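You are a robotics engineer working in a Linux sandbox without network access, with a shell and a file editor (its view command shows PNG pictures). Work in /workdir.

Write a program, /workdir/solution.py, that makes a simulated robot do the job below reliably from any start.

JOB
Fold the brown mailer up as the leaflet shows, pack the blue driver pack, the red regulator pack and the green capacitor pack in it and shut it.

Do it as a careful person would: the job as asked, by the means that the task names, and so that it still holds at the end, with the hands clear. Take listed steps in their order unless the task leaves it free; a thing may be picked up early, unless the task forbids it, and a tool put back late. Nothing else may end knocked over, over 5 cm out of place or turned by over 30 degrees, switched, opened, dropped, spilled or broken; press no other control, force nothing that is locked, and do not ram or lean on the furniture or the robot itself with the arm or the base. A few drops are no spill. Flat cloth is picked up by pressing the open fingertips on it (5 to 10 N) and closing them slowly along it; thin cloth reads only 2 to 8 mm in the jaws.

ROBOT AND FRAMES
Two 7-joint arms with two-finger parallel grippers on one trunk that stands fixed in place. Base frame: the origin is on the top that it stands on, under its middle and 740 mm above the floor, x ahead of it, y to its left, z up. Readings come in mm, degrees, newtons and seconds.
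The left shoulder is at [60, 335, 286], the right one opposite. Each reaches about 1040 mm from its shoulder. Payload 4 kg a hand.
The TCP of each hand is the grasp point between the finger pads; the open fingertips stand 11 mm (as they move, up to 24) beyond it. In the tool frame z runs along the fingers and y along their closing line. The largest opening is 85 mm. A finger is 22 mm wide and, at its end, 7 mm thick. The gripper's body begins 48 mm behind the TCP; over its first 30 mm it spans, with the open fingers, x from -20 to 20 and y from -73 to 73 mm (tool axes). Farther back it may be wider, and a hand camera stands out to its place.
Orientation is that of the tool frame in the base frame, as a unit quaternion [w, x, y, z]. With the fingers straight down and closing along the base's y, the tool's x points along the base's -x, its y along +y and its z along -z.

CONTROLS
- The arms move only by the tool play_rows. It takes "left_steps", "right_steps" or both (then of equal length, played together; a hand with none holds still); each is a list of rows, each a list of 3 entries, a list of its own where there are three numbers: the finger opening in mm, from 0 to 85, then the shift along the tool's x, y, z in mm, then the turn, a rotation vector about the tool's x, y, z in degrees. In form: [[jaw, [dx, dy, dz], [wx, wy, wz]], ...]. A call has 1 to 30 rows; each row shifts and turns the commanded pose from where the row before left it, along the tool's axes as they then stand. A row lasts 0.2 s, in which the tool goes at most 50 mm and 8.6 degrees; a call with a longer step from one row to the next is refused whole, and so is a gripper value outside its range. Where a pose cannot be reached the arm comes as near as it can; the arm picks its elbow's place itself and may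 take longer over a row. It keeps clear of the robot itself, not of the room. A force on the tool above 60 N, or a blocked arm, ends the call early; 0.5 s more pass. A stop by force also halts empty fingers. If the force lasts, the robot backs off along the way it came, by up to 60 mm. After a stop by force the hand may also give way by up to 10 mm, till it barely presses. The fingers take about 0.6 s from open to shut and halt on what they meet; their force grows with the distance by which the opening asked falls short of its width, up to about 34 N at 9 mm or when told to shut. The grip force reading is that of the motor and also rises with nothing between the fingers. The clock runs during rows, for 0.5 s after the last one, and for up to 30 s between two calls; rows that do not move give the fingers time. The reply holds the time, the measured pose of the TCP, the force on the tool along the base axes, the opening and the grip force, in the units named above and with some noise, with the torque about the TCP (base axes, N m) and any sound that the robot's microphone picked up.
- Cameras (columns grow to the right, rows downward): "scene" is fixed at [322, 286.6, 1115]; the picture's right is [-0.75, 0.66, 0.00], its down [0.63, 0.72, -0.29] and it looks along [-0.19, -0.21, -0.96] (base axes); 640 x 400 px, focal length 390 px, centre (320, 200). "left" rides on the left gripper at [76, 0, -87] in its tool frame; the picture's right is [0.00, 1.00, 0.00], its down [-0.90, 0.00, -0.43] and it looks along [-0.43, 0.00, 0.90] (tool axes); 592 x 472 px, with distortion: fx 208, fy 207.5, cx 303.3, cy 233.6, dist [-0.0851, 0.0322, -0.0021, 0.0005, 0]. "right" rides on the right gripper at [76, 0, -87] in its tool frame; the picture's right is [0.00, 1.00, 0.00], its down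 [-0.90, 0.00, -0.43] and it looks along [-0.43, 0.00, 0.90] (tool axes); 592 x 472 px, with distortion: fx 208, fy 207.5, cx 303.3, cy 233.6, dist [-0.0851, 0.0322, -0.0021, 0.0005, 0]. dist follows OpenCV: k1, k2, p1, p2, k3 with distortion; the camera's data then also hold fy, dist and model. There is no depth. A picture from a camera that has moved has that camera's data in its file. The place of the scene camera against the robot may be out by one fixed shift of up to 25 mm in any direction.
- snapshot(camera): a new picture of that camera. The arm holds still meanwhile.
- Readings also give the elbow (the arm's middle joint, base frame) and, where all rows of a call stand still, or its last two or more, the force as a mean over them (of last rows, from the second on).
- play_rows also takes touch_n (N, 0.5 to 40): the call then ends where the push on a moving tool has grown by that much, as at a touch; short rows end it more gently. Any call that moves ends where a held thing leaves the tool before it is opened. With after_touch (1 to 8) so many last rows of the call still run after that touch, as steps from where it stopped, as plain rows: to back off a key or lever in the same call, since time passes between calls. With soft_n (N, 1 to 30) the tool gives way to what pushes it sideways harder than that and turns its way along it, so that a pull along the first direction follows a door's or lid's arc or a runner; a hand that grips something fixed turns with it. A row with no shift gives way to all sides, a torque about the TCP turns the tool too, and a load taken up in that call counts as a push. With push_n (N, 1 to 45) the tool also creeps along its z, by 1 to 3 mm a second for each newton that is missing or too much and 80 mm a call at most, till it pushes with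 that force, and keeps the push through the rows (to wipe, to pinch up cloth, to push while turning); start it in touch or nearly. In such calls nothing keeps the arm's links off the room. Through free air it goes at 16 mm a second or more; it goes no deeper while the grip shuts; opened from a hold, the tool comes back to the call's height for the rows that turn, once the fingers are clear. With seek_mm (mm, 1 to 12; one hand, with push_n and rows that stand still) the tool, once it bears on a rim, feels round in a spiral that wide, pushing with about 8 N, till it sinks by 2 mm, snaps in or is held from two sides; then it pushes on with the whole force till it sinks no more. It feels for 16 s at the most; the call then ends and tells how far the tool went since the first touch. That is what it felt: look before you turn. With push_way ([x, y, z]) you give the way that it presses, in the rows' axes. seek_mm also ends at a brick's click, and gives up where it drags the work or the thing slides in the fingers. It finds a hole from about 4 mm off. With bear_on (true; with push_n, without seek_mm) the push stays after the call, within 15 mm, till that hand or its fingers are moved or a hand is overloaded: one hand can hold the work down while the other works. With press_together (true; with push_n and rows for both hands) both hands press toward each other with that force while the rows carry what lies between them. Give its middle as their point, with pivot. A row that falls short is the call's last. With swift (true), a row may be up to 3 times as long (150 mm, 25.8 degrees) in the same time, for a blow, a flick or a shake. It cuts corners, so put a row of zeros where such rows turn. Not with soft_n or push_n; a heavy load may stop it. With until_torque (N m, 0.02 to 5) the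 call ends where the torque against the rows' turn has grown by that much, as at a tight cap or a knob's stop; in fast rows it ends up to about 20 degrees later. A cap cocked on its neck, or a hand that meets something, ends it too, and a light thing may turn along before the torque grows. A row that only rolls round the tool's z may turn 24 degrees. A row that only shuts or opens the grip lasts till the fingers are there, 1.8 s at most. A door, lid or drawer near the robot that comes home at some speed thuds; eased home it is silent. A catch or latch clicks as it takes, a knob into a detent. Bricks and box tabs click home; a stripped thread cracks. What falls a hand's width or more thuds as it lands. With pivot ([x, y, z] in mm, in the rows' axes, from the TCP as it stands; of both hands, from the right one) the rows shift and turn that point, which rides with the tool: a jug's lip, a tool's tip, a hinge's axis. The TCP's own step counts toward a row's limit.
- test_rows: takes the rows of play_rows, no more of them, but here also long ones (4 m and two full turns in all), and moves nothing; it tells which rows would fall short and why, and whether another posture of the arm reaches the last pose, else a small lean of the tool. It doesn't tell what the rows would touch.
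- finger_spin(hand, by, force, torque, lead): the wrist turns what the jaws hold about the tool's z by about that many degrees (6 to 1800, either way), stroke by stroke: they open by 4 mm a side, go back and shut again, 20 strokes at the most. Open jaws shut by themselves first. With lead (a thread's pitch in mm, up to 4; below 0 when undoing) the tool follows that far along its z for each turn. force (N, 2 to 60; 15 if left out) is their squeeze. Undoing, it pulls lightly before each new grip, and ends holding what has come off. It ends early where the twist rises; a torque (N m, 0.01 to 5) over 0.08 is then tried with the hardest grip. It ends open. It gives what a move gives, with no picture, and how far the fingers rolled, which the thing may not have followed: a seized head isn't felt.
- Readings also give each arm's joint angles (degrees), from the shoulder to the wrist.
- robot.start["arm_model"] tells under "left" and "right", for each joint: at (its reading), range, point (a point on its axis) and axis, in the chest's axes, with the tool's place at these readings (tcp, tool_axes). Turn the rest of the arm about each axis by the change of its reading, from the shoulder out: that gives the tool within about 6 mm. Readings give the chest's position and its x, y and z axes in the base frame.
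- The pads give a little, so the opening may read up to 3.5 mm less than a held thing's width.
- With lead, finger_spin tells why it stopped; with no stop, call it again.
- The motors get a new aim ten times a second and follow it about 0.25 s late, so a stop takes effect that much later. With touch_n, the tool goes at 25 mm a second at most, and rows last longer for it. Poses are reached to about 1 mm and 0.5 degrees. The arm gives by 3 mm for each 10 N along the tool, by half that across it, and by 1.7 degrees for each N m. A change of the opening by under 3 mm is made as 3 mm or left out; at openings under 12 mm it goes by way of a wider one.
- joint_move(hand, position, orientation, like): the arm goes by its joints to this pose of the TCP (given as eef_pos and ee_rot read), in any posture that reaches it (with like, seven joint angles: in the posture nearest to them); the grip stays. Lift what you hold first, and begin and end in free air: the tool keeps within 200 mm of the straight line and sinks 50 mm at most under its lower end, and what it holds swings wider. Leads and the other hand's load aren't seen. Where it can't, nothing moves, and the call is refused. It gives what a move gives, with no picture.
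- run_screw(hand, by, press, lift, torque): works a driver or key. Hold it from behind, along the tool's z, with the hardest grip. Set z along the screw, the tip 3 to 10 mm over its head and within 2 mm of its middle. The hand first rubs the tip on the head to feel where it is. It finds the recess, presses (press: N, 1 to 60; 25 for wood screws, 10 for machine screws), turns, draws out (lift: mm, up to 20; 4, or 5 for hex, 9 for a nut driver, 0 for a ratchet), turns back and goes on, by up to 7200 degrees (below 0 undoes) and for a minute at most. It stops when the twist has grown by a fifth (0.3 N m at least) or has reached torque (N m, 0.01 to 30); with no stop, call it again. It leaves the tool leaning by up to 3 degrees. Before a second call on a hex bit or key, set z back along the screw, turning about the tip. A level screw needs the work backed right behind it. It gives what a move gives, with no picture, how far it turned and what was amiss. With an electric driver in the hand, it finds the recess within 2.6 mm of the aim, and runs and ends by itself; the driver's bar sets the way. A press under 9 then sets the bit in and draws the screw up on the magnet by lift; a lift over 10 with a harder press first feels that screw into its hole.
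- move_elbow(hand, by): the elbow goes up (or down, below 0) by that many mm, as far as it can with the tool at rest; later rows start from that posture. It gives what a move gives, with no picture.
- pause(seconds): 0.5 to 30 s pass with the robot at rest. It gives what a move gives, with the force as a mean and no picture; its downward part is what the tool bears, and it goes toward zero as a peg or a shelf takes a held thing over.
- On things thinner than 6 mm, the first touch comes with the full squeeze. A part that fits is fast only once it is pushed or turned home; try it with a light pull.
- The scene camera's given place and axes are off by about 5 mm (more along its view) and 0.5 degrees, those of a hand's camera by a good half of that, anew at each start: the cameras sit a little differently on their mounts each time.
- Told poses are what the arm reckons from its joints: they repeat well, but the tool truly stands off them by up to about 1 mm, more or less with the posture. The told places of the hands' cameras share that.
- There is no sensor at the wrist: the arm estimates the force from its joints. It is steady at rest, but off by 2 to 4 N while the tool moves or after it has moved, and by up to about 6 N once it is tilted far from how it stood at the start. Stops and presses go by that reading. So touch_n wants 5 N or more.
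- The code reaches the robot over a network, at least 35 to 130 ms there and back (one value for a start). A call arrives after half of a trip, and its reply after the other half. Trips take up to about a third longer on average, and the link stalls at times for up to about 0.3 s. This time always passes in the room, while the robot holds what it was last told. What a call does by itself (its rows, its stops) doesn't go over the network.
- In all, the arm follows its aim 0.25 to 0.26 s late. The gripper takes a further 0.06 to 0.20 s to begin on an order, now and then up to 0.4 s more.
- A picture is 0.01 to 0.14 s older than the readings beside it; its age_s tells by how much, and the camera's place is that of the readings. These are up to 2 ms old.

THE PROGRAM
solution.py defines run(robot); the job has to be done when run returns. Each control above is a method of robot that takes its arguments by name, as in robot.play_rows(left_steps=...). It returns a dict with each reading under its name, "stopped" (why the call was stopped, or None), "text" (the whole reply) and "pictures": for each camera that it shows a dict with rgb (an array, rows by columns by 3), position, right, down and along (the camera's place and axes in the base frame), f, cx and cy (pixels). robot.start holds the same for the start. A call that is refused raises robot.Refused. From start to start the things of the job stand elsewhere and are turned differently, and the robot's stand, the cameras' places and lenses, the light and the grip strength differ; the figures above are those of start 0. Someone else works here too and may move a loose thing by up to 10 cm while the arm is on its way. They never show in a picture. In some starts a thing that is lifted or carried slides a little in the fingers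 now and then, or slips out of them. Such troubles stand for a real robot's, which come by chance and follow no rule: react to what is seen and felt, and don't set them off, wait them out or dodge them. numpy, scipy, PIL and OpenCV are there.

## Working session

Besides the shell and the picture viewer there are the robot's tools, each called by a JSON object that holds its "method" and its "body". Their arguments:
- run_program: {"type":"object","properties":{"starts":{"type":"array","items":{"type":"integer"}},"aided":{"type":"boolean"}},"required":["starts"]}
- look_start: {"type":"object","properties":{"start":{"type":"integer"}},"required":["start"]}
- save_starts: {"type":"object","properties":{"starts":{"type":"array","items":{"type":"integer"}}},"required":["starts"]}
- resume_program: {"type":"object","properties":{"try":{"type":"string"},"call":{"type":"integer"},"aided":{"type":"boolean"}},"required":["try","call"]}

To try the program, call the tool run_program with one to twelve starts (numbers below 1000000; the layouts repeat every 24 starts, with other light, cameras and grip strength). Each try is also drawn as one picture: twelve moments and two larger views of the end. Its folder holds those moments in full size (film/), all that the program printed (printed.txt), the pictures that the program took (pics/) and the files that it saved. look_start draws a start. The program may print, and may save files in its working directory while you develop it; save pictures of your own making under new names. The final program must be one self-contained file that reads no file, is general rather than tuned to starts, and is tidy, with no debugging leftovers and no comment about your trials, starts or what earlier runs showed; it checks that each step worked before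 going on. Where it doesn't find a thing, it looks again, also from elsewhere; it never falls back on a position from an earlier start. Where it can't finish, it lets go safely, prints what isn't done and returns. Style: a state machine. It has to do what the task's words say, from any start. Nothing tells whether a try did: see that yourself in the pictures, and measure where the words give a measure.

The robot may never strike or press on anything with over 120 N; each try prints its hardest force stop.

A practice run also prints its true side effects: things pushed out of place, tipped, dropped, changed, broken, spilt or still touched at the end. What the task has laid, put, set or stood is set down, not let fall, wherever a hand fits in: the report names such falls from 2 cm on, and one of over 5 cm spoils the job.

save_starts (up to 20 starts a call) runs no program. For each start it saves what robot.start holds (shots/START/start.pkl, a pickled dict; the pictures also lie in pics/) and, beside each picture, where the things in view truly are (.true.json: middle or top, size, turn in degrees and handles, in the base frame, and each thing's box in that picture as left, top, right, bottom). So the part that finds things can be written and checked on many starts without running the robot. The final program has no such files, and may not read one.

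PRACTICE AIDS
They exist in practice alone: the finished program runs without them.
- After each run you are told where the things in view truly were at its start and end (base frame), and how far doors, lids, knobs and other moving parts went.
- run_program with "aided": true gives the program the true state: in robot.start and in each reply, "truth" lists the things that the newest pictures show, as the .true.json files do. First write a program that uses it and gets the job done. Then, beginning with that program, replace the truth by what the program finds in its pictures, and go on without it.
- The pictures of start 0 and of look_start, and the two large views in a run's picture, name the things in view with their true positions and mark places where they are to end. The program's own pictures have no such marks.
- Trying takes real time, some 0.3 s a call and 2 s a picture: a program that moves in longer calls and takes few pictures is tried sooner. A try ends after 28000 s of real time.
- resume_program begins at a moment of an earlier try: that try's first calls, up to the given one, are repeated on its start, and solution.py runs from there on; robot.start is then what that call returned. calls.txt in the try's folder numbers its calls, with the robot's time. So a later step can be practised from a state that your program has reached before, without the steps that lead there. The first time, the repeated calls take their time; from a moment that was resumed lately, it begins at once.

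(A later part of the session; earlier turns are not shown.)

View /workdir/tmp/inbox.png

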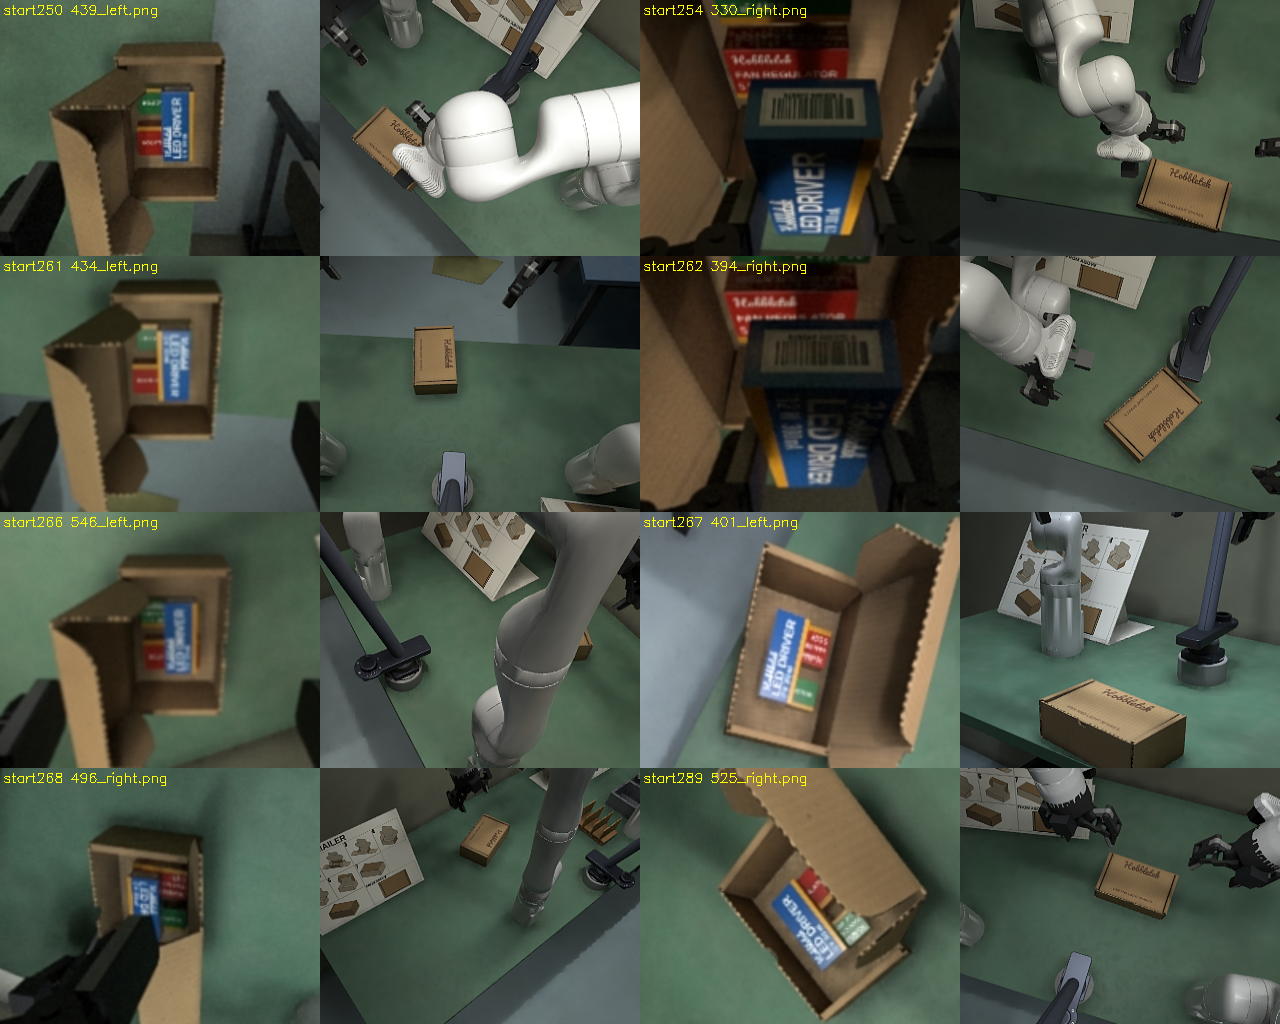

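{"method": "run_program", "body": {"starts": [251,252,253,256,257,260,263,269]}}

```text
start 251: the program ran to its end; ended at 1017 s after 407 calls; force stops 0; side effects: none; picture: runs/080_start251/film.png
truly, at the start (base frame, mm): brown mailer middle [339.0, -232.0, 2.0], turned 74.0 degrees; blue driver pack middle [101.0, -596.0, 11.0], turned -9.0 degrees; brown mailer inside top [335.0, -231.0, 3.0], turned 74.0 degrees; red regulator pack middle [211.0, 110.0, 11.0], turned -47.0 degrees; green capacitor pack middle [168.0, -468.0, 11.0], turned 17.0 degrees; brown mailer right inner wall middle [394.0, -34.0, 2.0], turned to 0.0 degrees (shut 90.0, open 0.0); brown mailer right wall top middle [384.0, -69.0, 2.0], turned to 0.0 degrees (shut 90.0, open 0.0); brown mailer right outer wall middle [374.0, -104.0, 2.0], turned to -0.0 degrees (shut 90.0, open 0.0); brown mailer right back ear middle [284.0, -90.0, 2.0], turned to 0.0 degrees (shut 90.0, open 0.0); brown mailer right front ear middle [459.0, -139.0, 2.0], turned to -0.0 degrees (shut 90.0, open 0.0); brown mailer right lid wing middle [192.0, -75.0, 2.0], turned to 0.0 degrees (shut 90.0, open 0.0); brown mailer back wall middle [250.0, -207.0, 2.0], turned to -0.0 degrees (shut 90.0, open 0.0); brown mailer front wall middle [428.0, -256.0, 2.0], turned to 0.0 degrees (shut 90.0, open 0.0); brown mailer lid middle [162.0, -183.0, 2.0], turned to -0.0 degrees (shut 90.0, open 0.0); brown mailer tuck flap middle [78.0, -159.0, 2.0], turned to -0.0 degrees (shut 90.0, open 0.0); leaflet middle [-114.0, -475.0, 133.0], turned 93.0 degrees
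truly, at the end (base frame, mm): brown mailer left wall top middle [469.0, 34.0, 69.0], turned to 87.2 degrees (shut 90.0, open 0.0); brown mailer right wall top middle [280.0, 13.0, 69.0], turned to 84.7 degrees (shut 90.0, open 0.0); brown mailer lid middle [375.0, 23.0, 66.0], turned to 91.5 degrees (shut 90.0, open 0.0); brown mailer back wall middle [381.0, -35.0, 35.0], turned to 90.8 degrees (shut 90.0, open 0.0); brown mailer front wall middle [368.0, 83.0, 35.0], turned to 89.4 degrees (shut 90.0, open 0.0); brown mailer left inner wall middle [465.0, 34.0, 36.0], turned to 92.2 degrees (shut 90.0, open 0.0); brown mailer left outer wall middle [473.0, 34.0, 35.0], turned to 89.6 degrees (shut 90.0, open 0.0); brown mailer tuck flap middle [368.0, 79.0, 34.0], turned to 88.1 degrees (shut 90.0, open 0.0); brown mailer right inner wall middle [284.0, 14.0, 36.0], turned to 94.6 degrees (shut 90.0, open 0.0); brown mailer right outer wall middle [277.0, 13.0, 35.0], turned to 89.6 degrees (shut 90.0, open 0.0); card divider middle [286.0, 400.0, 48.0], turned 90.0 degrees; card divider middle [242.0, 400.0, 48.0], turned 90.0 degrees
truly, parts that move: brown mailer right inner wall turns from 90 (shut) to 0 (open) degrees: 0 at the start, 0 to 98.7 on the way, 94.6 at the end; brown mailer right wall top turns from 90 (shut) to 0 (open) degrees: 0 at the start, 0 to 99.4 on the way, 84.7 at the end; brown mailer right outer wall turns from 90 (shut) to 0 (open) degrees: -0 at the start, -0 to 90.4 on the way, 89.6 at the end; brown mailer right back ear turns from 90 (shut) to 0 (open) degrees: 0 at the start, 0 to 148.6 on the way, 89.5 at the end; brown mailer right front ear turns from 90 (shut) to 0 (open) degrees: -0 at the start, -54.8 to 154.8 on the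 way, 89.5 at the end; brown mailer right lid wing turns from 90 (shut) to 0 (open) degrees: 0 at the start, 0 to 152.1 on the way, 89.4 at the end; brown mailer back wall turns from 90 (shut) to 0 (open) degrees: -0 at the start, -0 to 132.1 on the way, 90.8 at the end; brown mailer front wall turns from 90 (shut) to 0 (open) degrees: 0 at the start, 0 to 154 on the way, 89.4 at the end
The mailer is folded, packed and shut.

start 252: the program ran to its end; ended at 962 s after 394 calls; force stops 0; side effects: none; picture: runs/080_start252/film.png
truly, at the start (base frame, mm): brown mailer middle [240.0, 62.0, 2.0], turned 73.0 degrees; blue driver pack middle [211.0, -263.0, 11.0], turned -22.0 degrees; brown mailer inside top [237.0, 63.0, 3.0], turned 73.0 degrees; red regulator pack middle [204.0, 362.0, 11.0], turned -163.0 degrees; green capacitor pack middle [71.0, -169.0, 11.0], turned 85.0 degrees; brown mailer right front ear middle [364.0, 151.0, 2.0], turned to -0.0 degrees (shut 90.0, open 0.0); brown mailer right inner wall middle [301.0, 258.0, 2.0], turned to 0.0 degrees (shut 90.0, open 0.0); brown mailer right wall top middle [291.0, 223.0, 2.0], turned to 0.0 degrees (shut 90.0, open 0.0); brown mailer right outer wall middle [280.0, 188.0, 2.0], turned to -0.0 degrees (shut 90.0, open 0.0); brown mailer front wall middle [329.0, 34.0, 2.0], turned to 0.0 degrees (shut 90.0, open 0.0); brown mailer left front ear middle [292.0, -81.0, 2.0], turned to -0.0 degrees (shut 90.0, open 0.0); brown mailer right back ear middle [189.0, 205.0, 2.0], turned to 0.0 degrees (shut 90.0, open 0.0); brown mailer left wall top middle [190.0, -99.0, 2.0], turned to 0.0 degrees (shut 90.0, open 0.0); brown mailer left inner wall middle [180.0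, -134.0, 2.0], turned to 0.0 degrees (shut 90.0, open 0.0); brown mailer left outer wall middle [201.0, -64.0, 2.0], turned to -0.0 degrees (shut 90.0, open 0.0); brown mailer back wall middle [152.0, 89.0, 2.0], turned to -0.0 degrees (shut 90.0, open 0.0)
truly, at the end (base frame, mm): brown mailer left wall top middle [333.0, -58.0, 69.0], turned to 83.7 degrees (shut 90.0, open 0.0); brown mailer right wall top middle [348.0, 132.0, 69.0], turned to 89.9 degrees (shut 90.0, open 0.0); brown mailer lid middle [340.0, 37.0, 66.0], turned to 91.2 degrees (shut 90.0, open 0.0); brown mailer left lid wing middle [333.0, -50.0, 41.0], turned to 89.5 degrees (shut 90.0, open 0.0); brown mailer right lid wing middle [347.0, 123.0, 41.0], turned to 91.1 degrees (shut 90.0, open 0.0); brown mailer left inner wall middle [333.0, -54.0, 36.0], turned to 95.7 degrees (shut 90.0, open 0.0); brown mailer left outer wall middle [333.0, -61.0, 35.0], turned to 89.6 degrees (shut 90.0, open 0.0); brown mailer right outer wall middle [349.0, 135.0, 35.0], turned to 89.6 degrees (shut 90.0, open 0.0); brown mailer right inner wall middle [348.0, 128.0, 36.0], turned to 89.5 degrees (shut 90.0, open 0.0); brown mailer back wall middle [283.0, 42.0, 35.0], turned to 91.1 degrees (shut 90.0, open 0.0); brown mailer front wall middle [400.0, 32.0, 35.0], turned to 89.3 degrees (shut 90.0, open 0.0); brown mailer tuck flap middle [397.0, 32.0, 34.0], turned to 88.4 degrees (shut 90.0, open 0.0)
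truly, parts that move: brown mailer right front ear turns from 90 (shut) to 0 (open) degrees: -0 at the start, -49.8 to 159.9 on the way, 89.5 at the end; brown mailer right inner wall turns from 90 (shut) to 0 (open) degrees: 0 at the start, 0 to 98.1 on the way, 89.5 at the end; brown mailer right wall top turns from 90 (shut) to 0 (open) degrees: 0 at the start, 0 to 99.3 on the way, 89.9 at the end; brown mailer right outer wall turns from 90 (shut) to 0 (open) degrees: -0 at the start, -0.1 to 90.3 on the way, 89.6 at the end; brown mailer front wall turns from 90 (shut) to 0 (open) degrees: 0 at the start, 0 to 152.6 on the way, 89.3 at the end; brown mailer left front ear turns from 90 (shut) to 0 (open) degrees: -0 at the start, -49.8 to 155.3 on the way, 89.5 at the end; brown mailer right back ear turns from 90 (shut) to 0 (open) degrees: 0 at the start, 0 to 146.7 on the way, 89.5 at the end; brown mailer left wall top turns from 90 (shut) to 0 (open) degrees: 0 at the start, 0 to 99.3 on the way, 83.7 at the end
The mailer is folded, packed and shut.

start 253: the program ran to its end; ended at 918 s after 384 calls; force stops 0; side effects: none; picture: runs/080_start253/film.png
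truly, at the start (base frame, mm): brown mailer middle [209.0, 102.0, 2.0], turned 82.0 degrees; blue driver pack middle [290.0, -188.0, 11.0], turned 175.0 degrees; brown mailer inside top [205.0, 103.0, 3.0], turned 82.0 degrees; red regulator pack middle [199.0, 391.0, 11.0], turned -12.0 degrees; green capacitor pack middle [117.0, -184.0, 11.0], turned -64.0 degrees; brown mailer right front ear middle [316.0, 209.0, 2.0], turned to -0.0 degrees (shut 90.0, open 0.0); brown mailer left front ear middle [282.0, -31.0, 2.0], turned to -0.0 degrees (shut 90.0, open 0.0); brown mailer right inner wall middle [238.0, 306.0, 2.0], turned to 0.0 degrees (shut 90.0, open 0.0); brown mailer right wall top middle [233.0, 270.0, 2.0], turned to 0.0 degrees (shut 90.0, open 0.0); brown mailer right outer wall middle [228.0, 233.0, 2.0], turned to -0.0 degrees (shut 90.0, open 0.0); brown mailer front wall middle [300.0, 89.0, 2.0], turned to 0.0 degrees (shut 90.0, open 0.0); brown mailer left wall top middle [185.0, -65.0, 2.0], turned to 0.0 degrees (shut 90.0, open 0.0); brown mailer left outer wall middle [190.0, -28.0, 2.0], turned to -0.0 degrees (shut 90.0, open 0.0); brown mailer left inner wall middle [179.0, -101.0, 2.0], turned to 0.0 degrees (shut 90.0, open 0.0); brown mailer right back ear middle [136.0, 236.0, 2.0], turned to 0.0 degrees (shut 90.0, open 0.0)
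truly, at the end (base frame, mm): brown mailer right wall top middle [333.0, 77.0, 69.0], turned to 87.8 degrees (shut 90.0, open 0.0); brown mailer left wall top middle [355.0, -112.0, 69.0], turned to 84.6 degrees (shut 90.0, open 0.0); brown mailer lid middle [344.0, -17.0, 66.0], turned to 91.2 degrees (shut 90.0, open 0.0); brown mailer right lid wing middle [333.0, 69.0, 41.0], turned to 89.1 degrees (shut 90.0, open 0.0); brown mailer left lid wing middle [353.0, -104.0, 41.0], turned to 89.9 degrees (shut 90.0, open 0.0); brown mailer right outer wall middle [333.0, 81.0, 35.0], turned to 89.6 degrees (shut 90.0, open 0.0); brown mailer right inner wall middle [333.0, 73.0, 36.0], turned to 91.6 degrees (shut 90.0, open 0.0); brown mailer left inner wall middle [355.0, -108.0, 36.0], turned to 94.8 degrees (shut 90.0, open 0.0); brown mailer left outer wall middle [355.0, -115.0, 35.0], turned to 89.6 degrees (shut 90.0, open 0.0); brown mailer back wall middle [286.0, -24.0, 35.0], turned to 91.1 degrees (shut 90.0, open 0.0); brown mailer front wall middle [403.0, -10.0, 35.0], turned to 89.3 degrees (shut 90.0, open 0.0); brown mailer tuck flap middle [400.0, -11.0, 34.0], turned to 88.5 degrees (shut 90.0, open 0.0)
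truly, parts that move: brown mailer right front ear turns from 90 (shut) to 0 (open) degrees: -0 at the start, -50.4 to 158.8 on the way, 89.7 at the end; brown mailer left front ear turns from 90 (shut) to 0 (open) degrees: -0 at the start, -50.4 to 156.4 on the way, 89.5 at the end; brown mailer right inner wall turns from 90 (shut) to 0 (open) degrees: 0 at the start, 0 to 98.9 on the way, 91.6 at the end; brown mailer right wall top turns from 90 (shut) to 0 (open) degrees: 0 at the start, 0 to 99.3 on the way, 87.8 at the end; brown mailer right outer wall turns from 90 (shut) to 0 (open) degrees: -0 at the start, -0.1 to 90.4 on the way, 89.6 at the end; brown mailer front wall turns from 90 (shut) to 0 (open) degrees: 0 at the start, 0 to 152.7 on the way, 89.3 at the end; brown mailer left wall top turns from 90 (shut) to 0 (open) degrees: 0 at the start, 0 to 98.8 on the way, 84.6 at the end; brown mailer left outer wall turns from 90 (shut) to 0 (open) degrees: -0 at the start, -0 to 89.7 on the way, 89.6 at the end
The mailer is folded, packed and shut.

start 256: the program ran to its end; ended at 1004 s after 420 calls; force stops 0; side effects: none; picture: runs/080_start256/film.png
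truly, at the start (base frame, mm): brown mailer middle [265.0, 9.0, 2.0], turned 84.0 degrees; blue driver pack middle [219.0, -319.0, 11.0], turned 160.0 degrees; brown mailer inside top [261.0, 9.0, 3.0], turned 84.0 degrees; red regulator pack middle [67.0, 221.0, 11.0], turned 170.0 degrees; green capacitor pack middle [7.0, -230.0, 11.0], turned 42.0 degrees; brown mailer right front ear middle [369.0, 119.0, 2.0], turned to -0.0 degrees (shut 90.0, open 0.0); brown mailer left front ear middle [342.0, -122.0, 2.0], turned to -0.0 degrees (shut 90.0, open 0.0); brown mailer front wall middle [356.0, -1.0, 2.0], turned to -0.0 degrees (shut 90.0, open 0.0); brown mailer left inner wall middle [242.0, -195.0, 2.0], turned to 0.0 degrees (shut 90.0, open 0.0); brown mailer left wall top middle [246.0, -159.0, 2.0], turned to 0.0 degrees (shut 90.0, open 0.0); brown mailer left outer wall middle [250.0, -122.0, 2.0], turned to -0.0 degrees (shut 90.0, open 0.0); brown mailer right outer wall middle [279.0, 140.0, 2.0], turned to -0.0 degrees (shut 90.0, open 0.0); brown mailer right wall top middle [284.0, 177.0, 2.0], turned to 0.0 degrees (shut 90.0, open 0.0); brown mailer right inner wall middle [288.0, 213.0, 2.0], turned to 0.0 degrees (shut 90.0, open 0.0)
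truly, at the end (base frame, mm): brown mailer right wall top middle [321.0, 157.0, 69.0], turned to 83.9 degrees (shut 90.0, open 0.0); brown mailer left wall top middle [291.0, -31.0, 69.0], turned to 87.5 degrees (shut 90.0, open 0.0); brown mailer right lid wing middle [319.0, 149.0, 41.0], turned to 90.2 degrees (shut 90.0, open 0.0); brown mailer lid middle [306.0, 64.0, 66.0], turned to 91.2 degrees (shut 90.0, open 0.0); brown mailer right outer wall middle [322.0, 161.0, 35.0], turned to 89.6 degrees (shut 90.0, open 0.0); brown mailer right inner wall middle [320.0, 154.0, 36.0], turned to 95.5 degrees (shut 90.0, open 0.0); brown mailer left lid wing middle [291.0, -23.0, 41.0], turned to 89.1 degrees (shut 90.0, open 0.0); brown mailer left outer wall middle [290.0, -34.0, 35.0], turned to 89.6 degrees (shut 90.0, open 0.0); brown mailer left inner wall middle [291.0, -27.0, 36.0], turned to 91.9 degrees (shut 90.0, open 0.0); brown mailer back wall middle [248.0, 73.0, 35.0], turned to 91.1 degrees (shut 90.0, open 0.0); brown mailer front wall middle [365.0, 54.0, 35.0], turned to 89.3 degrees (shut 90.0, open 0.0); brown mailer tuck flap middle [362.0, 55.0, 34.0], turned to 88.5 degrees (shut 90.0, open 0.0)
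truly, parts that move: brown mailer right front ear turns from 90 (shut) to 0 (open) degrees: -0 at the start, -48.8 to 159.2 on the way, 89.5 at the end; brown mailer left front ear turns from 90 (shut) to 0 (open) degrees: -0 at the start, -48.8 to 155.9 on the way, 89.5 at the end; brown mailer front wall turns from 90 (shut) to 0 (open) degrees: -0 at the start, -0 to 152.3 on the way, 89.3 at the end; brown mailer left inner wall turns from 90 (shut) to 0 (open) degrees: 0 at the start, 0 to 98.6 on the way, 91.9 at the end; brown mailer left wall top turns from 90 (shut) to 0 (open) degrees: 0 at the start, 0 to 99.5 on the way, 87.5 at the end; brown mailer left outer wall turns from 90 (shut) to 0 (open) degrees: -0 at the start, -0 to 90.4 on the way, 89.6 at the end; brown mailer right outer wall turns from 90 (shut) to 0 (open) degrees: -0 at the start, -0 to 90.3 on the way, 89.6 at the end; brown mailer right wall top turns from 90 (shut) to 0 (open) degrees: 0 at the start, 0 to 99.6 on the way, 83.9 at the end
The mailer is folded, packed and shut.

start 257: the program ran to its end; ended at 931 s after 400 calls; force stops 0; side effects: none; picture: runs/080_start257/film.png
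truly, at the start (base frame, mm): brown mailer middle [248.0, -1.0, 2.0], turned 77.0 degrees; blue driver pack middle [242.0, -440.0, 11.0], turned -122.0 degrees; brown mailer inside top [244.0, 0.0, 3.0], turned 77.0 degrees; red regulator pack middle [369.0, 340.0, 11.0], turned -89.0 degrees; green capacitor pack middle [194.0, -334.0, 11.0], turned -9.0 degrees; brown mailer right front ear middle [365.0, 96.0, 2.0], turned to -0.0 degrees (shut 90.0, open 0.0); brown mailer front wall middle [338.0, -22.0, 2.0], turned to 0.0 degrees (shut 90.0, open 0.0); brown mailer right outer wall middle [278.0, 127.0, 2.0], turned to -0.0 degrees (shut 90.0, open 0.0); brown mailer right wall top middle [287.0, 163.0, 2.0], turned to 0.0 degrees (shut 90.0, open 0.0); brown mailer right inner wall middle [295.0, 199.0, 2.0], turned to 0.0 degrees (shut 90.0, open 0.0); brown mailer left front ear middle [309.0, -140.0, 2.0], turned to -0.0 degrees (shut 90.0, open 0.0); brown mailer right back ear middle [187.0, 138.0, 2.0], turned to 0.0 degrees (shut 90.0, open 0.0); brown mailer left outer wall middle [218.0, -130.0, 2.0], turned to -0.0 degrees (shut 90.0, open 0.0); brown mailer back wall middle [158.0, 20.0, 2.0], turned to -0.0 degrees (shut 90.0, open 0.0); brown mailer left wall top middle [209.0, -165.0, 2.0], turned to 0.0 degrees (shut 90.0, open 0.0); brown mailer left back ear middle [131.0, -98.0, 2.0], turned to 0.0 degrees (shut 90.0, open 0.0)
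truly, at the end (base frame, mm): brown mailer right wall top middle [359.0, 56.0, 69.0], turned to 86.6 degrees (shut 90.0, open 0.0); brown mailer left wall top middle [413.0, -127.0, 69.0], turned to 86.8 degrees (shut 90.0, open 0.0); brown mailer lid middle [385.0, -36.0, 66.0], turned to 91.4 degrees (shut 90.0, open 0.0); brown mailer right lid wing middle [360.0, 47.0, 41.0], turned to 91.0 degrees (shut 90.0, open 0.0); brown mailer right outer wall middle [358.0, 59.0, 35.0], turned to 89.6 degrees (shut 90.0, open 0.0); brown mailer right inner wall middle [360.0, 52.0, 36.0], turned to 92.7 degrees (shut 90.0, open 0.0); brown mailer left lid wing middle [410.0, -120.0, 41.0], turned to 89.1 degrees (shut 90.0, open 0.0); brown mailer left inner wall middle [412.0, -123.0, 36.0], turned to 92.6 degrees (shut 90.0, open 0.0); brown mailer left outer wall middle [414.0, -130.0, 35.0], turned to 89.6 degrees (shut 90.0, open 0.0); brown mailer back wall middle [330.0, -52.0, 35.0], turned to 90.8 degrees (shut 90.0, open 0.0); brown mailer front wall middle [443.0, -19.0, 35.0], turned to 89.3 degrees (shut 90.0, open 0.0); brown mailer tuck flap middle [440.0, -20.0, 34.0], turned to 88.2 degrees (shut 90.0, open 0.0)
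truly, parts that move: brown mailer right front ear turns from 90 (shut) to 0 (open) degrees: -0 at the start, -48.4 to 155.8 on the way, 89.5 at the end; brown mailer front wall turns from 90 (shut) to 0 (open) degrees: 0 at the start, 0 to 152.2 on the way, 89.3 at the end; brown mailer right outer wall turns from 90 (shut) to 0 (open) degrees: -0 at the start, -0 to 90.4 on the way, 89.6 at the end; brown mailer right wall top turns from 90 (shut) to 0 (open) degrees: 0 at the start, 0 to 99.6 on the way, 86.6 at the end; brown mailer right inner wall turns from 90 (shut) to 0 (open) degrees: 0 at the start, 0 to 98.2 on the way, 92.7 at the end; brown mailer left front ear turns from 90 (shut) to 0 (open) degrees: -0 at the start, -48.4 to 154.4 on the way, 89.5 at the end; brown mailer right back ear turns from 90 (shut) to 0 (open) degrees: 0 at the start, -0.1 to 146.4 on the way, 89.5 at the end; brown mailer left outer wall turns from 90 (shut) to 0 (open) degrees: -0 at the start, -0 to 90.2 on the way, 89.6 at the end
Trouble with packing: the green pack is not between the fingers
The mailer is folded, packed and shut.

start 260: the program ran to its end; ended at 976 s after 399 calls; force stops 0; side effects: none; picture: runs/080_start260/film.png
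truly, at the start (base frame, mm): brown mailer middle [271.0, -34.0, 2.0], turned 83.0 degrees; blue driver pack middle [185.0, -341.0, 11.0], turned 27.0 degrees; brown mailer inside top [267.0, -33.0, 3.0], turned 83.0 degrees; red regulator pack middle [256.0, 312.0, 11.0], turned 97.0 degrees; green capacitor pack middle [50.0, -224.0, 11.0], turned 136.0 degrees; brown mailer right front ear middle [377.0, 75.0, 2.0], turned to -0.0 degrees (shut 90.0, open 0.0); brown mailer left front ear middle [346.0, -166.0, 2.0], turned to -0.0 degrees (shut 90.0, open 0.0); brown mailer front wall middle [363.0, -46.0, 2.0], turned to -0.0 degrees (shut 90.0, open 0.0); brown mailer left inner wall middle [245.0, -237.0, 2.0], turned to 0.0 degrees (shut 90.0, open 0.0); brown mailer left wall top middle [250.0, -201.0, 2.0], turned to 0.0 degrees (shut 90.0, open 0.0); brown mailer left outer wall middle [254.0, -165.0, 2.0], turned to -0.0 degrees (shut 90.0, open 0.0); brown mailer right outer wall middle [288.0, 97.0, 2.0], turned to -0.0 degrees (shut 90.0, open 0.0); brown mailer right wall top middle [293.0, 134.0, 2.0], turned to 0.0 degrees (shut 90.0, open 0.0); brown mailer right inner wall middle [297.0, 170.0, 2.0], turned to 0.0 degrees (shut 90.0, open 0.0)
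truly, at the end (base frame, mm): brown mailer right wall top middle [309.0, 163.0, 69.0], turned to 85.5 degrees (shut 90.0, open 0.0); brown mailer left wall top middle [283.0, -26.0, 69.0], turned to 88.4 degrees (shut 90.0, open 0.0); brown mailer right lid wing middle [307.0, 155.0, 41.0], turned to 89.2 degrees (shut 90.0, open 0.0); brown mailer right outer wall middle [310.0, 166.0, 35.0], turned to 89.6 degrees (shut 90.0, open 0.0); brown mailer lid middle [296.0, 68.0, 66.0], turned to 91.1 degrees (shut 90.0, open 0.0); brown mailer right inner wall middle [309.0, 159.0, 36.0], turned to 93.8 degrees (shut 90.0, open 0.0); brown mailer left lid wing middle [283.0, -18.0, 41.0], turned to 89.2 degrees (shut 90.0, open 0.0); brown mailer left outer wall middle [283.0, -29.0, 35.0], turned to 89.6 degrees (shut 90.0, open 0.0); brown mailer left inner wall middle [284.0, -22.0, 36.0], turned to 90.9 degrees (shut 90.0, open 0.0); brown mailer back wall middle [238.0, 76.0, 35.0], turned to 91.1 degrees (shut 90.0, open 0.0); brown mailer front wall middle [355.0, 60.0, 35.0], turned to 89.3 degrees (shut 90.0, open 0.0); brown mailer tuck flap middle [352.0, 61.0, 34.0], turned to 88.5 degrees (shut 90.0, open 0.0)
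truly, parts that move: brown mailer right front ear turns from 90 (shut) to 0 (open) degrees: -0 at the start, -53.6 to 154.7 on the way, 89.5 at the end; brown mailer left front ear turns from 90 (shut) to 0 (open) degrees: -0 at the start, -53.6 to 156.2 on the way, 89.5 at the end; brown mailer front wall turns from 90 (shut) to 0 (open) degrees: -0 at the start, -0 to 153.6 on the way, 89.3 at the end; brown mailer left inner wall turns from 90 (shut) to 0 (open) degrees: 0 at the start, 0 to 98.1 on the way, 90.9 at the end; brown mailer left wall top turns from 90 (shut) to 0 (open) degrees: 0 at the start, 0 to 99.6 on the way, 88.4 at the end; brown mailer left outer wall turns from 90 (shut) to 0 (open) degrees: -0 at the start, -0.1 to 90.4 on the way, 89.6 at the end; brown mailer right outer wall turns from 90 (shut) to 0 (open) degrees: -0 at the start, -0 to 90.3 on the way, 89.6 at the end; brown mailer right wall top turns from 90 (shut) to 0 (open) degrees: 0 at the start, 0 to 99.7 on the way, 85.5 at the end
The mailer is folded, packed and shut.

start 263: the program ran to its end; ended at 988 s after 423 calls; force stops 0; side effects: none; picture: runs/080_start263/film.png
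truly, at the start (base frame, mm): brown mailer middle [212.0, 46.0, 2.0], turned 124.0 degrees; blue driver pack middle [277.0, -274.0, 11.0], turned 52.0 degrees; brown mailer inside top [209.0, 44.0, 3.0], turned 124.0 degrees; red regulator pack middle [197.0, 326.0, 11.0], turned 137.0 degrees; green capacitor pack middle [163.0, -273.0, 11.0], turned 62.0 degrees; brown mailer front wall middle [289.0, 97.0, 2.0], turned to 0.0 degrees (shut 90.0, open 0.0); brown mailer left front ear middle [355.0, -5.0, 2.0], turned to -0.0 degrees (shut 90.0, open 0.0); brown mailer right front ear middle [221.0, 197.0, 2.0], turned to -0.0 degrees (shut 90.0, open 0.0); brown mailer left inner wall middle [326.0, -125.0, 2.0], turned to 0.0 degrees (shut 90.0, open 0.0); brown mailer left wall top middle [306.0, -95.0, 2.0], turned to 0.0 degrees (shut 90.0, open 0.0); brown mailer left outer wall middle [285.0, -64.0, 2.0], turned to -0.0 degrees (shut 90.0, open 0.0); brown mailer right outer wall middle [139.0, 156.0, 2.0], turned to -0.0 degrees (shut 90.0, open 0.0); brown mailer right wall top middle [119.0, 187.0, 2.0], turned to 0.0 degrees (shut 90.0, open 0.0); brown mailer left back ear middle [203.0, -106.0, 2.0], turned to 0.0 degrees (shut 90.0, open 0.0); brown mailer right inner wall middle [99.0, 217.0, 2.0], turned to 0.0 degrees (shut 90.0, open 0.0); brown mailer back wall middle [135.0, -5.0, 2.0], turned to -0.0 degrees (shut 90.0, open 0.0)
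truly, at the end (base frame, mm): brown mailer right wall top middle [290.0, 32.0, 69.0], turned to 90.0 degrees (shut 90.0, open 0.0); brown mailer left wall top middle [307.0, -158.0, 69.0], turned to 88.4 degrees (shut 90.0, open 0.0); brown mailer lid middle [298.0, -63.0, 66.0], turned to 91.1 degrees (shut 90.0, open 0.0); brown mailer right lid wing middle [290.0, 23.0, 41.0], turned to 90.7 degrees (shut 90.0, open 0.0); brown mailer left lid wing middle [305.0, -150.0, 41.0], turned to 89.1 degrees (shut 90.0, open 0.0); brown mailer right outer wall middle [290.0, 35.0, 35.0], turned to 89.6 degrees (shut 90.0, open 0.0); brown mailer right inner wall middle [291.0, 28.0, 36.0], turned to 89.4 degrees (shut 90.0, open 0.0); brown mailer left outer wall middle [307.0, -162.0, 35.0], turned to 89.6 degrees (shut 90.0, open 0.0); brown mailer left inner wall middle [306.0, -154.0, 36.0], turned to 91.0 degrees (shut 90.0, open 0.0); brown mailer back wall middle [240.0, -68.0, 35.0], turned to 91.1 degrees (shut 90.0, open 0.0); brown mailer tuck flap middle [355.0, -58.0, 34.0], turned to 88.5 degrees (shut 90.0, open 0.0); brown mailer front wall middle [358.0, -58.0, 35.0], turned to 89.3 degrees (shut 90.0, open 0.0)
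truly, parts that move: brown mailer front wall turns from 90 (shut) to 0 (open) degrees: 0 at the start, 0 to 154.3 on the way, 89.3 at the end; brown mailer left front ear turns from 90 (shut) to 0 (open) degrees: -0 at the start, -55.9 to 154.7 on the way, 89.5 at the end; brown mailer right front ear turns from 90 (shut) to 0 (open) degrees: -0 at the start, -55.9 to 158.3 on the way, 89.5 at the end; brown mailer left inner wall turns from 90 (shut) to 0 (open) degrees: 0 at the start, 0 to 99 on the way, 91 at the end; brown mailer left wall top turns from 90 (shut) to 0 (open) degrees: 0 at the start, 0 to 99.2 on the way, 88.4 at the end; brown mailer left outer wall turns from 90 (shut) to 0 (open) degrees: -0 at the start, -0 to 90.3 on the way, 89.6 at the end; brown mailer right outer wall turns from 90 (shut) to 0 (open) degrees: -0 at the start, -0.1 to 90.4 on the way, 89.6 at the end; brown mailer right wall top turns from 90 (shut) to 0 (open) degrees: 0 at the start, 0 to 99.7 on the way, 90 at the end
The mailer is folded, packed and shut.

start 269: the program ran to its end; ended at 970 s after 393 calls; force stops 0; side effects: none; picture: runs/080_start269/film.png
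truly, at the start (base frame, mm): brown mailer middle [340.0, -168.0, 2.0], turned 80.0 degrees; blue driver pack middle [115.0, -560.0, 11.0], turned 48.0 degrees; brown mailer inside top [336.0, -167.0, 3.0], turned 80.0 degrees; red regulator pack middle [173.0, 149.0, 11.0], turned -174.0 degrees; green capacitor pack middle [278.0, -595.0, 11.0], turned -70.0 degrees; brown mailer right outer wall middle [363.0, -38.0, 2.0], turned to -0.0 degrees (shut 90.0, open 0.0); brown mailer right wall top middle [369.0, -1.0, 2.0], turned to 0.0 degrees (shut 90.0, open 0.0); brown mailer right inner wall middle [375.0, 34.0, 2.0], turned to 0.0 degrees (shut 90.0, open 0.0); brown mailer right front ear middle [451.0, -64.0, 2.0], turned to -0.0 degrees (shut 90.0, open 0.0); brown mailer right back ear middle [271.0, -32.0, 2.0], turned to 0.0 degrees (shut 90.0, open 0.0); brown mailer front wall middle [431.0, -184.0, 2.0], turned to 0.0 degrees (shut 90.0, open 0.0); brown mailer back wall middle [248.0, -152.0, 2.0], turned to -0.0 degrees (shut 90.0, open 0.0); brown mailer right lid wing middle [178.0, -25.0, 2.0], turned to 0.0 degrees (shut 90.0, open 0.0); brown mailer lid middle [159.0, -136.0, 2.0], turned to -0.0 degrees (shut 90.0, open 0.0); brown mailer left outer wall middle [317.0, -298.0, 2.0], turned to -0.0 degrees (shut 90.0, open 0.0); brown mailer left front ear middle [408.0, -303.0, 2.0], turned to -0.0 degrees (shut 90.0, open 0.0)
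truly, at the end (base frame, mm): brown mailer left wall top middle [459.0, 38.0, 69.0], turned to 86.9 degrees (shut 90.0, open 0.0); brown mailer right wall top middle [270.0, 20.0, 69.0], turned to 87.4 degrees (shut 90.0, open 0.0); brown mailer lid middle [365.0, 28.0, 66.0], turned to 91.5 degrees (shut 90.0, open 0.0); brown mailer back wall middle [370.0, -29.0, 35.0], turned to 90.8 degrees (shut 90.0, open 0.0); brown mailer front wall middle [359.0, 88.0, 35.0], turned to 89.4 degrees (shut 90.0, open 0.0); brown mailer left inner wall middle [456.0, 38.0, 36.0], turned to 92.4 degrees (shut 90.0, open 0.0); brown mailer left outer wall middle [463.0, 38.0, 35.0], turned to 89.6 degrees (shut 90.0, open 0.0); brown mailer tuck flap middle [359.0, 85.0, 34.0], turned to 88.1 degrees (shut 90.0, open 0.0); brown mailer right inner wall middle [274.0, 20.0, 36.0], turned to 92.0 degrees (shut 90.0, open 0.0); brown mailer right outer wall middle [267.0, 19.0, 35.0], turned to 89.6 degrees (shut 90.0, open 0.0); card divider middle [286.0, 400.0, 48.0], turned 90.0 degrees; card divider middle [242.0, 400.0, 48.0], turned 90.0 degrees; card divider middle [198.0, 400.0, 48.0], turned 90.0 degrees
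truly, parts that move: brown mailer right outer wall turns from 90 (shut) to 0 (open) degrees: -0 at the start, -0.2 to 90.4 on the way, 89.6 at the end; brown mailer right wall top turns from 90 (shut) to 0 (open) degrees: 0 at the start, 0 to 99.4 on the way, 87.4 at the end; brown mailer right inner wall turns from 90 (shut) to 0 (open) degrees: 0 at the start, 0 to 98.3 on the way, 92 at the end; brown mailer right front ear turns from 90 (shut) to 0 (open) degrees: -0 at the start, -53.5 to 155.6 on the way, 89.5 at the end; brown mailer right back ear turns from 90 (shut) to 0 (open) degrees: 0 at the start, 0 to 147.3 on the way, 89.5 at the end; brown mailer front wall turns from 90 (shut) to 0 (open) degrees: 0 at the start, 0 to 153.6 on the way, 89.4 at the end; brown mailer back wall turns from 90 (shut) to 0 (open) degrees: -0 at the start, -0 to 131.6 on the way, 90.8 at the end; brown mailer right lid wing turns from 90 (shut) to 0 (open) degrees: 0 at the start, 0 to 150.9 on the way, 89.1 at the end
The mailer is folded, packed and shut.
```

```bash
cd /workdir && python3 tmp/inbox.py 080
```

```text
(no output)
```

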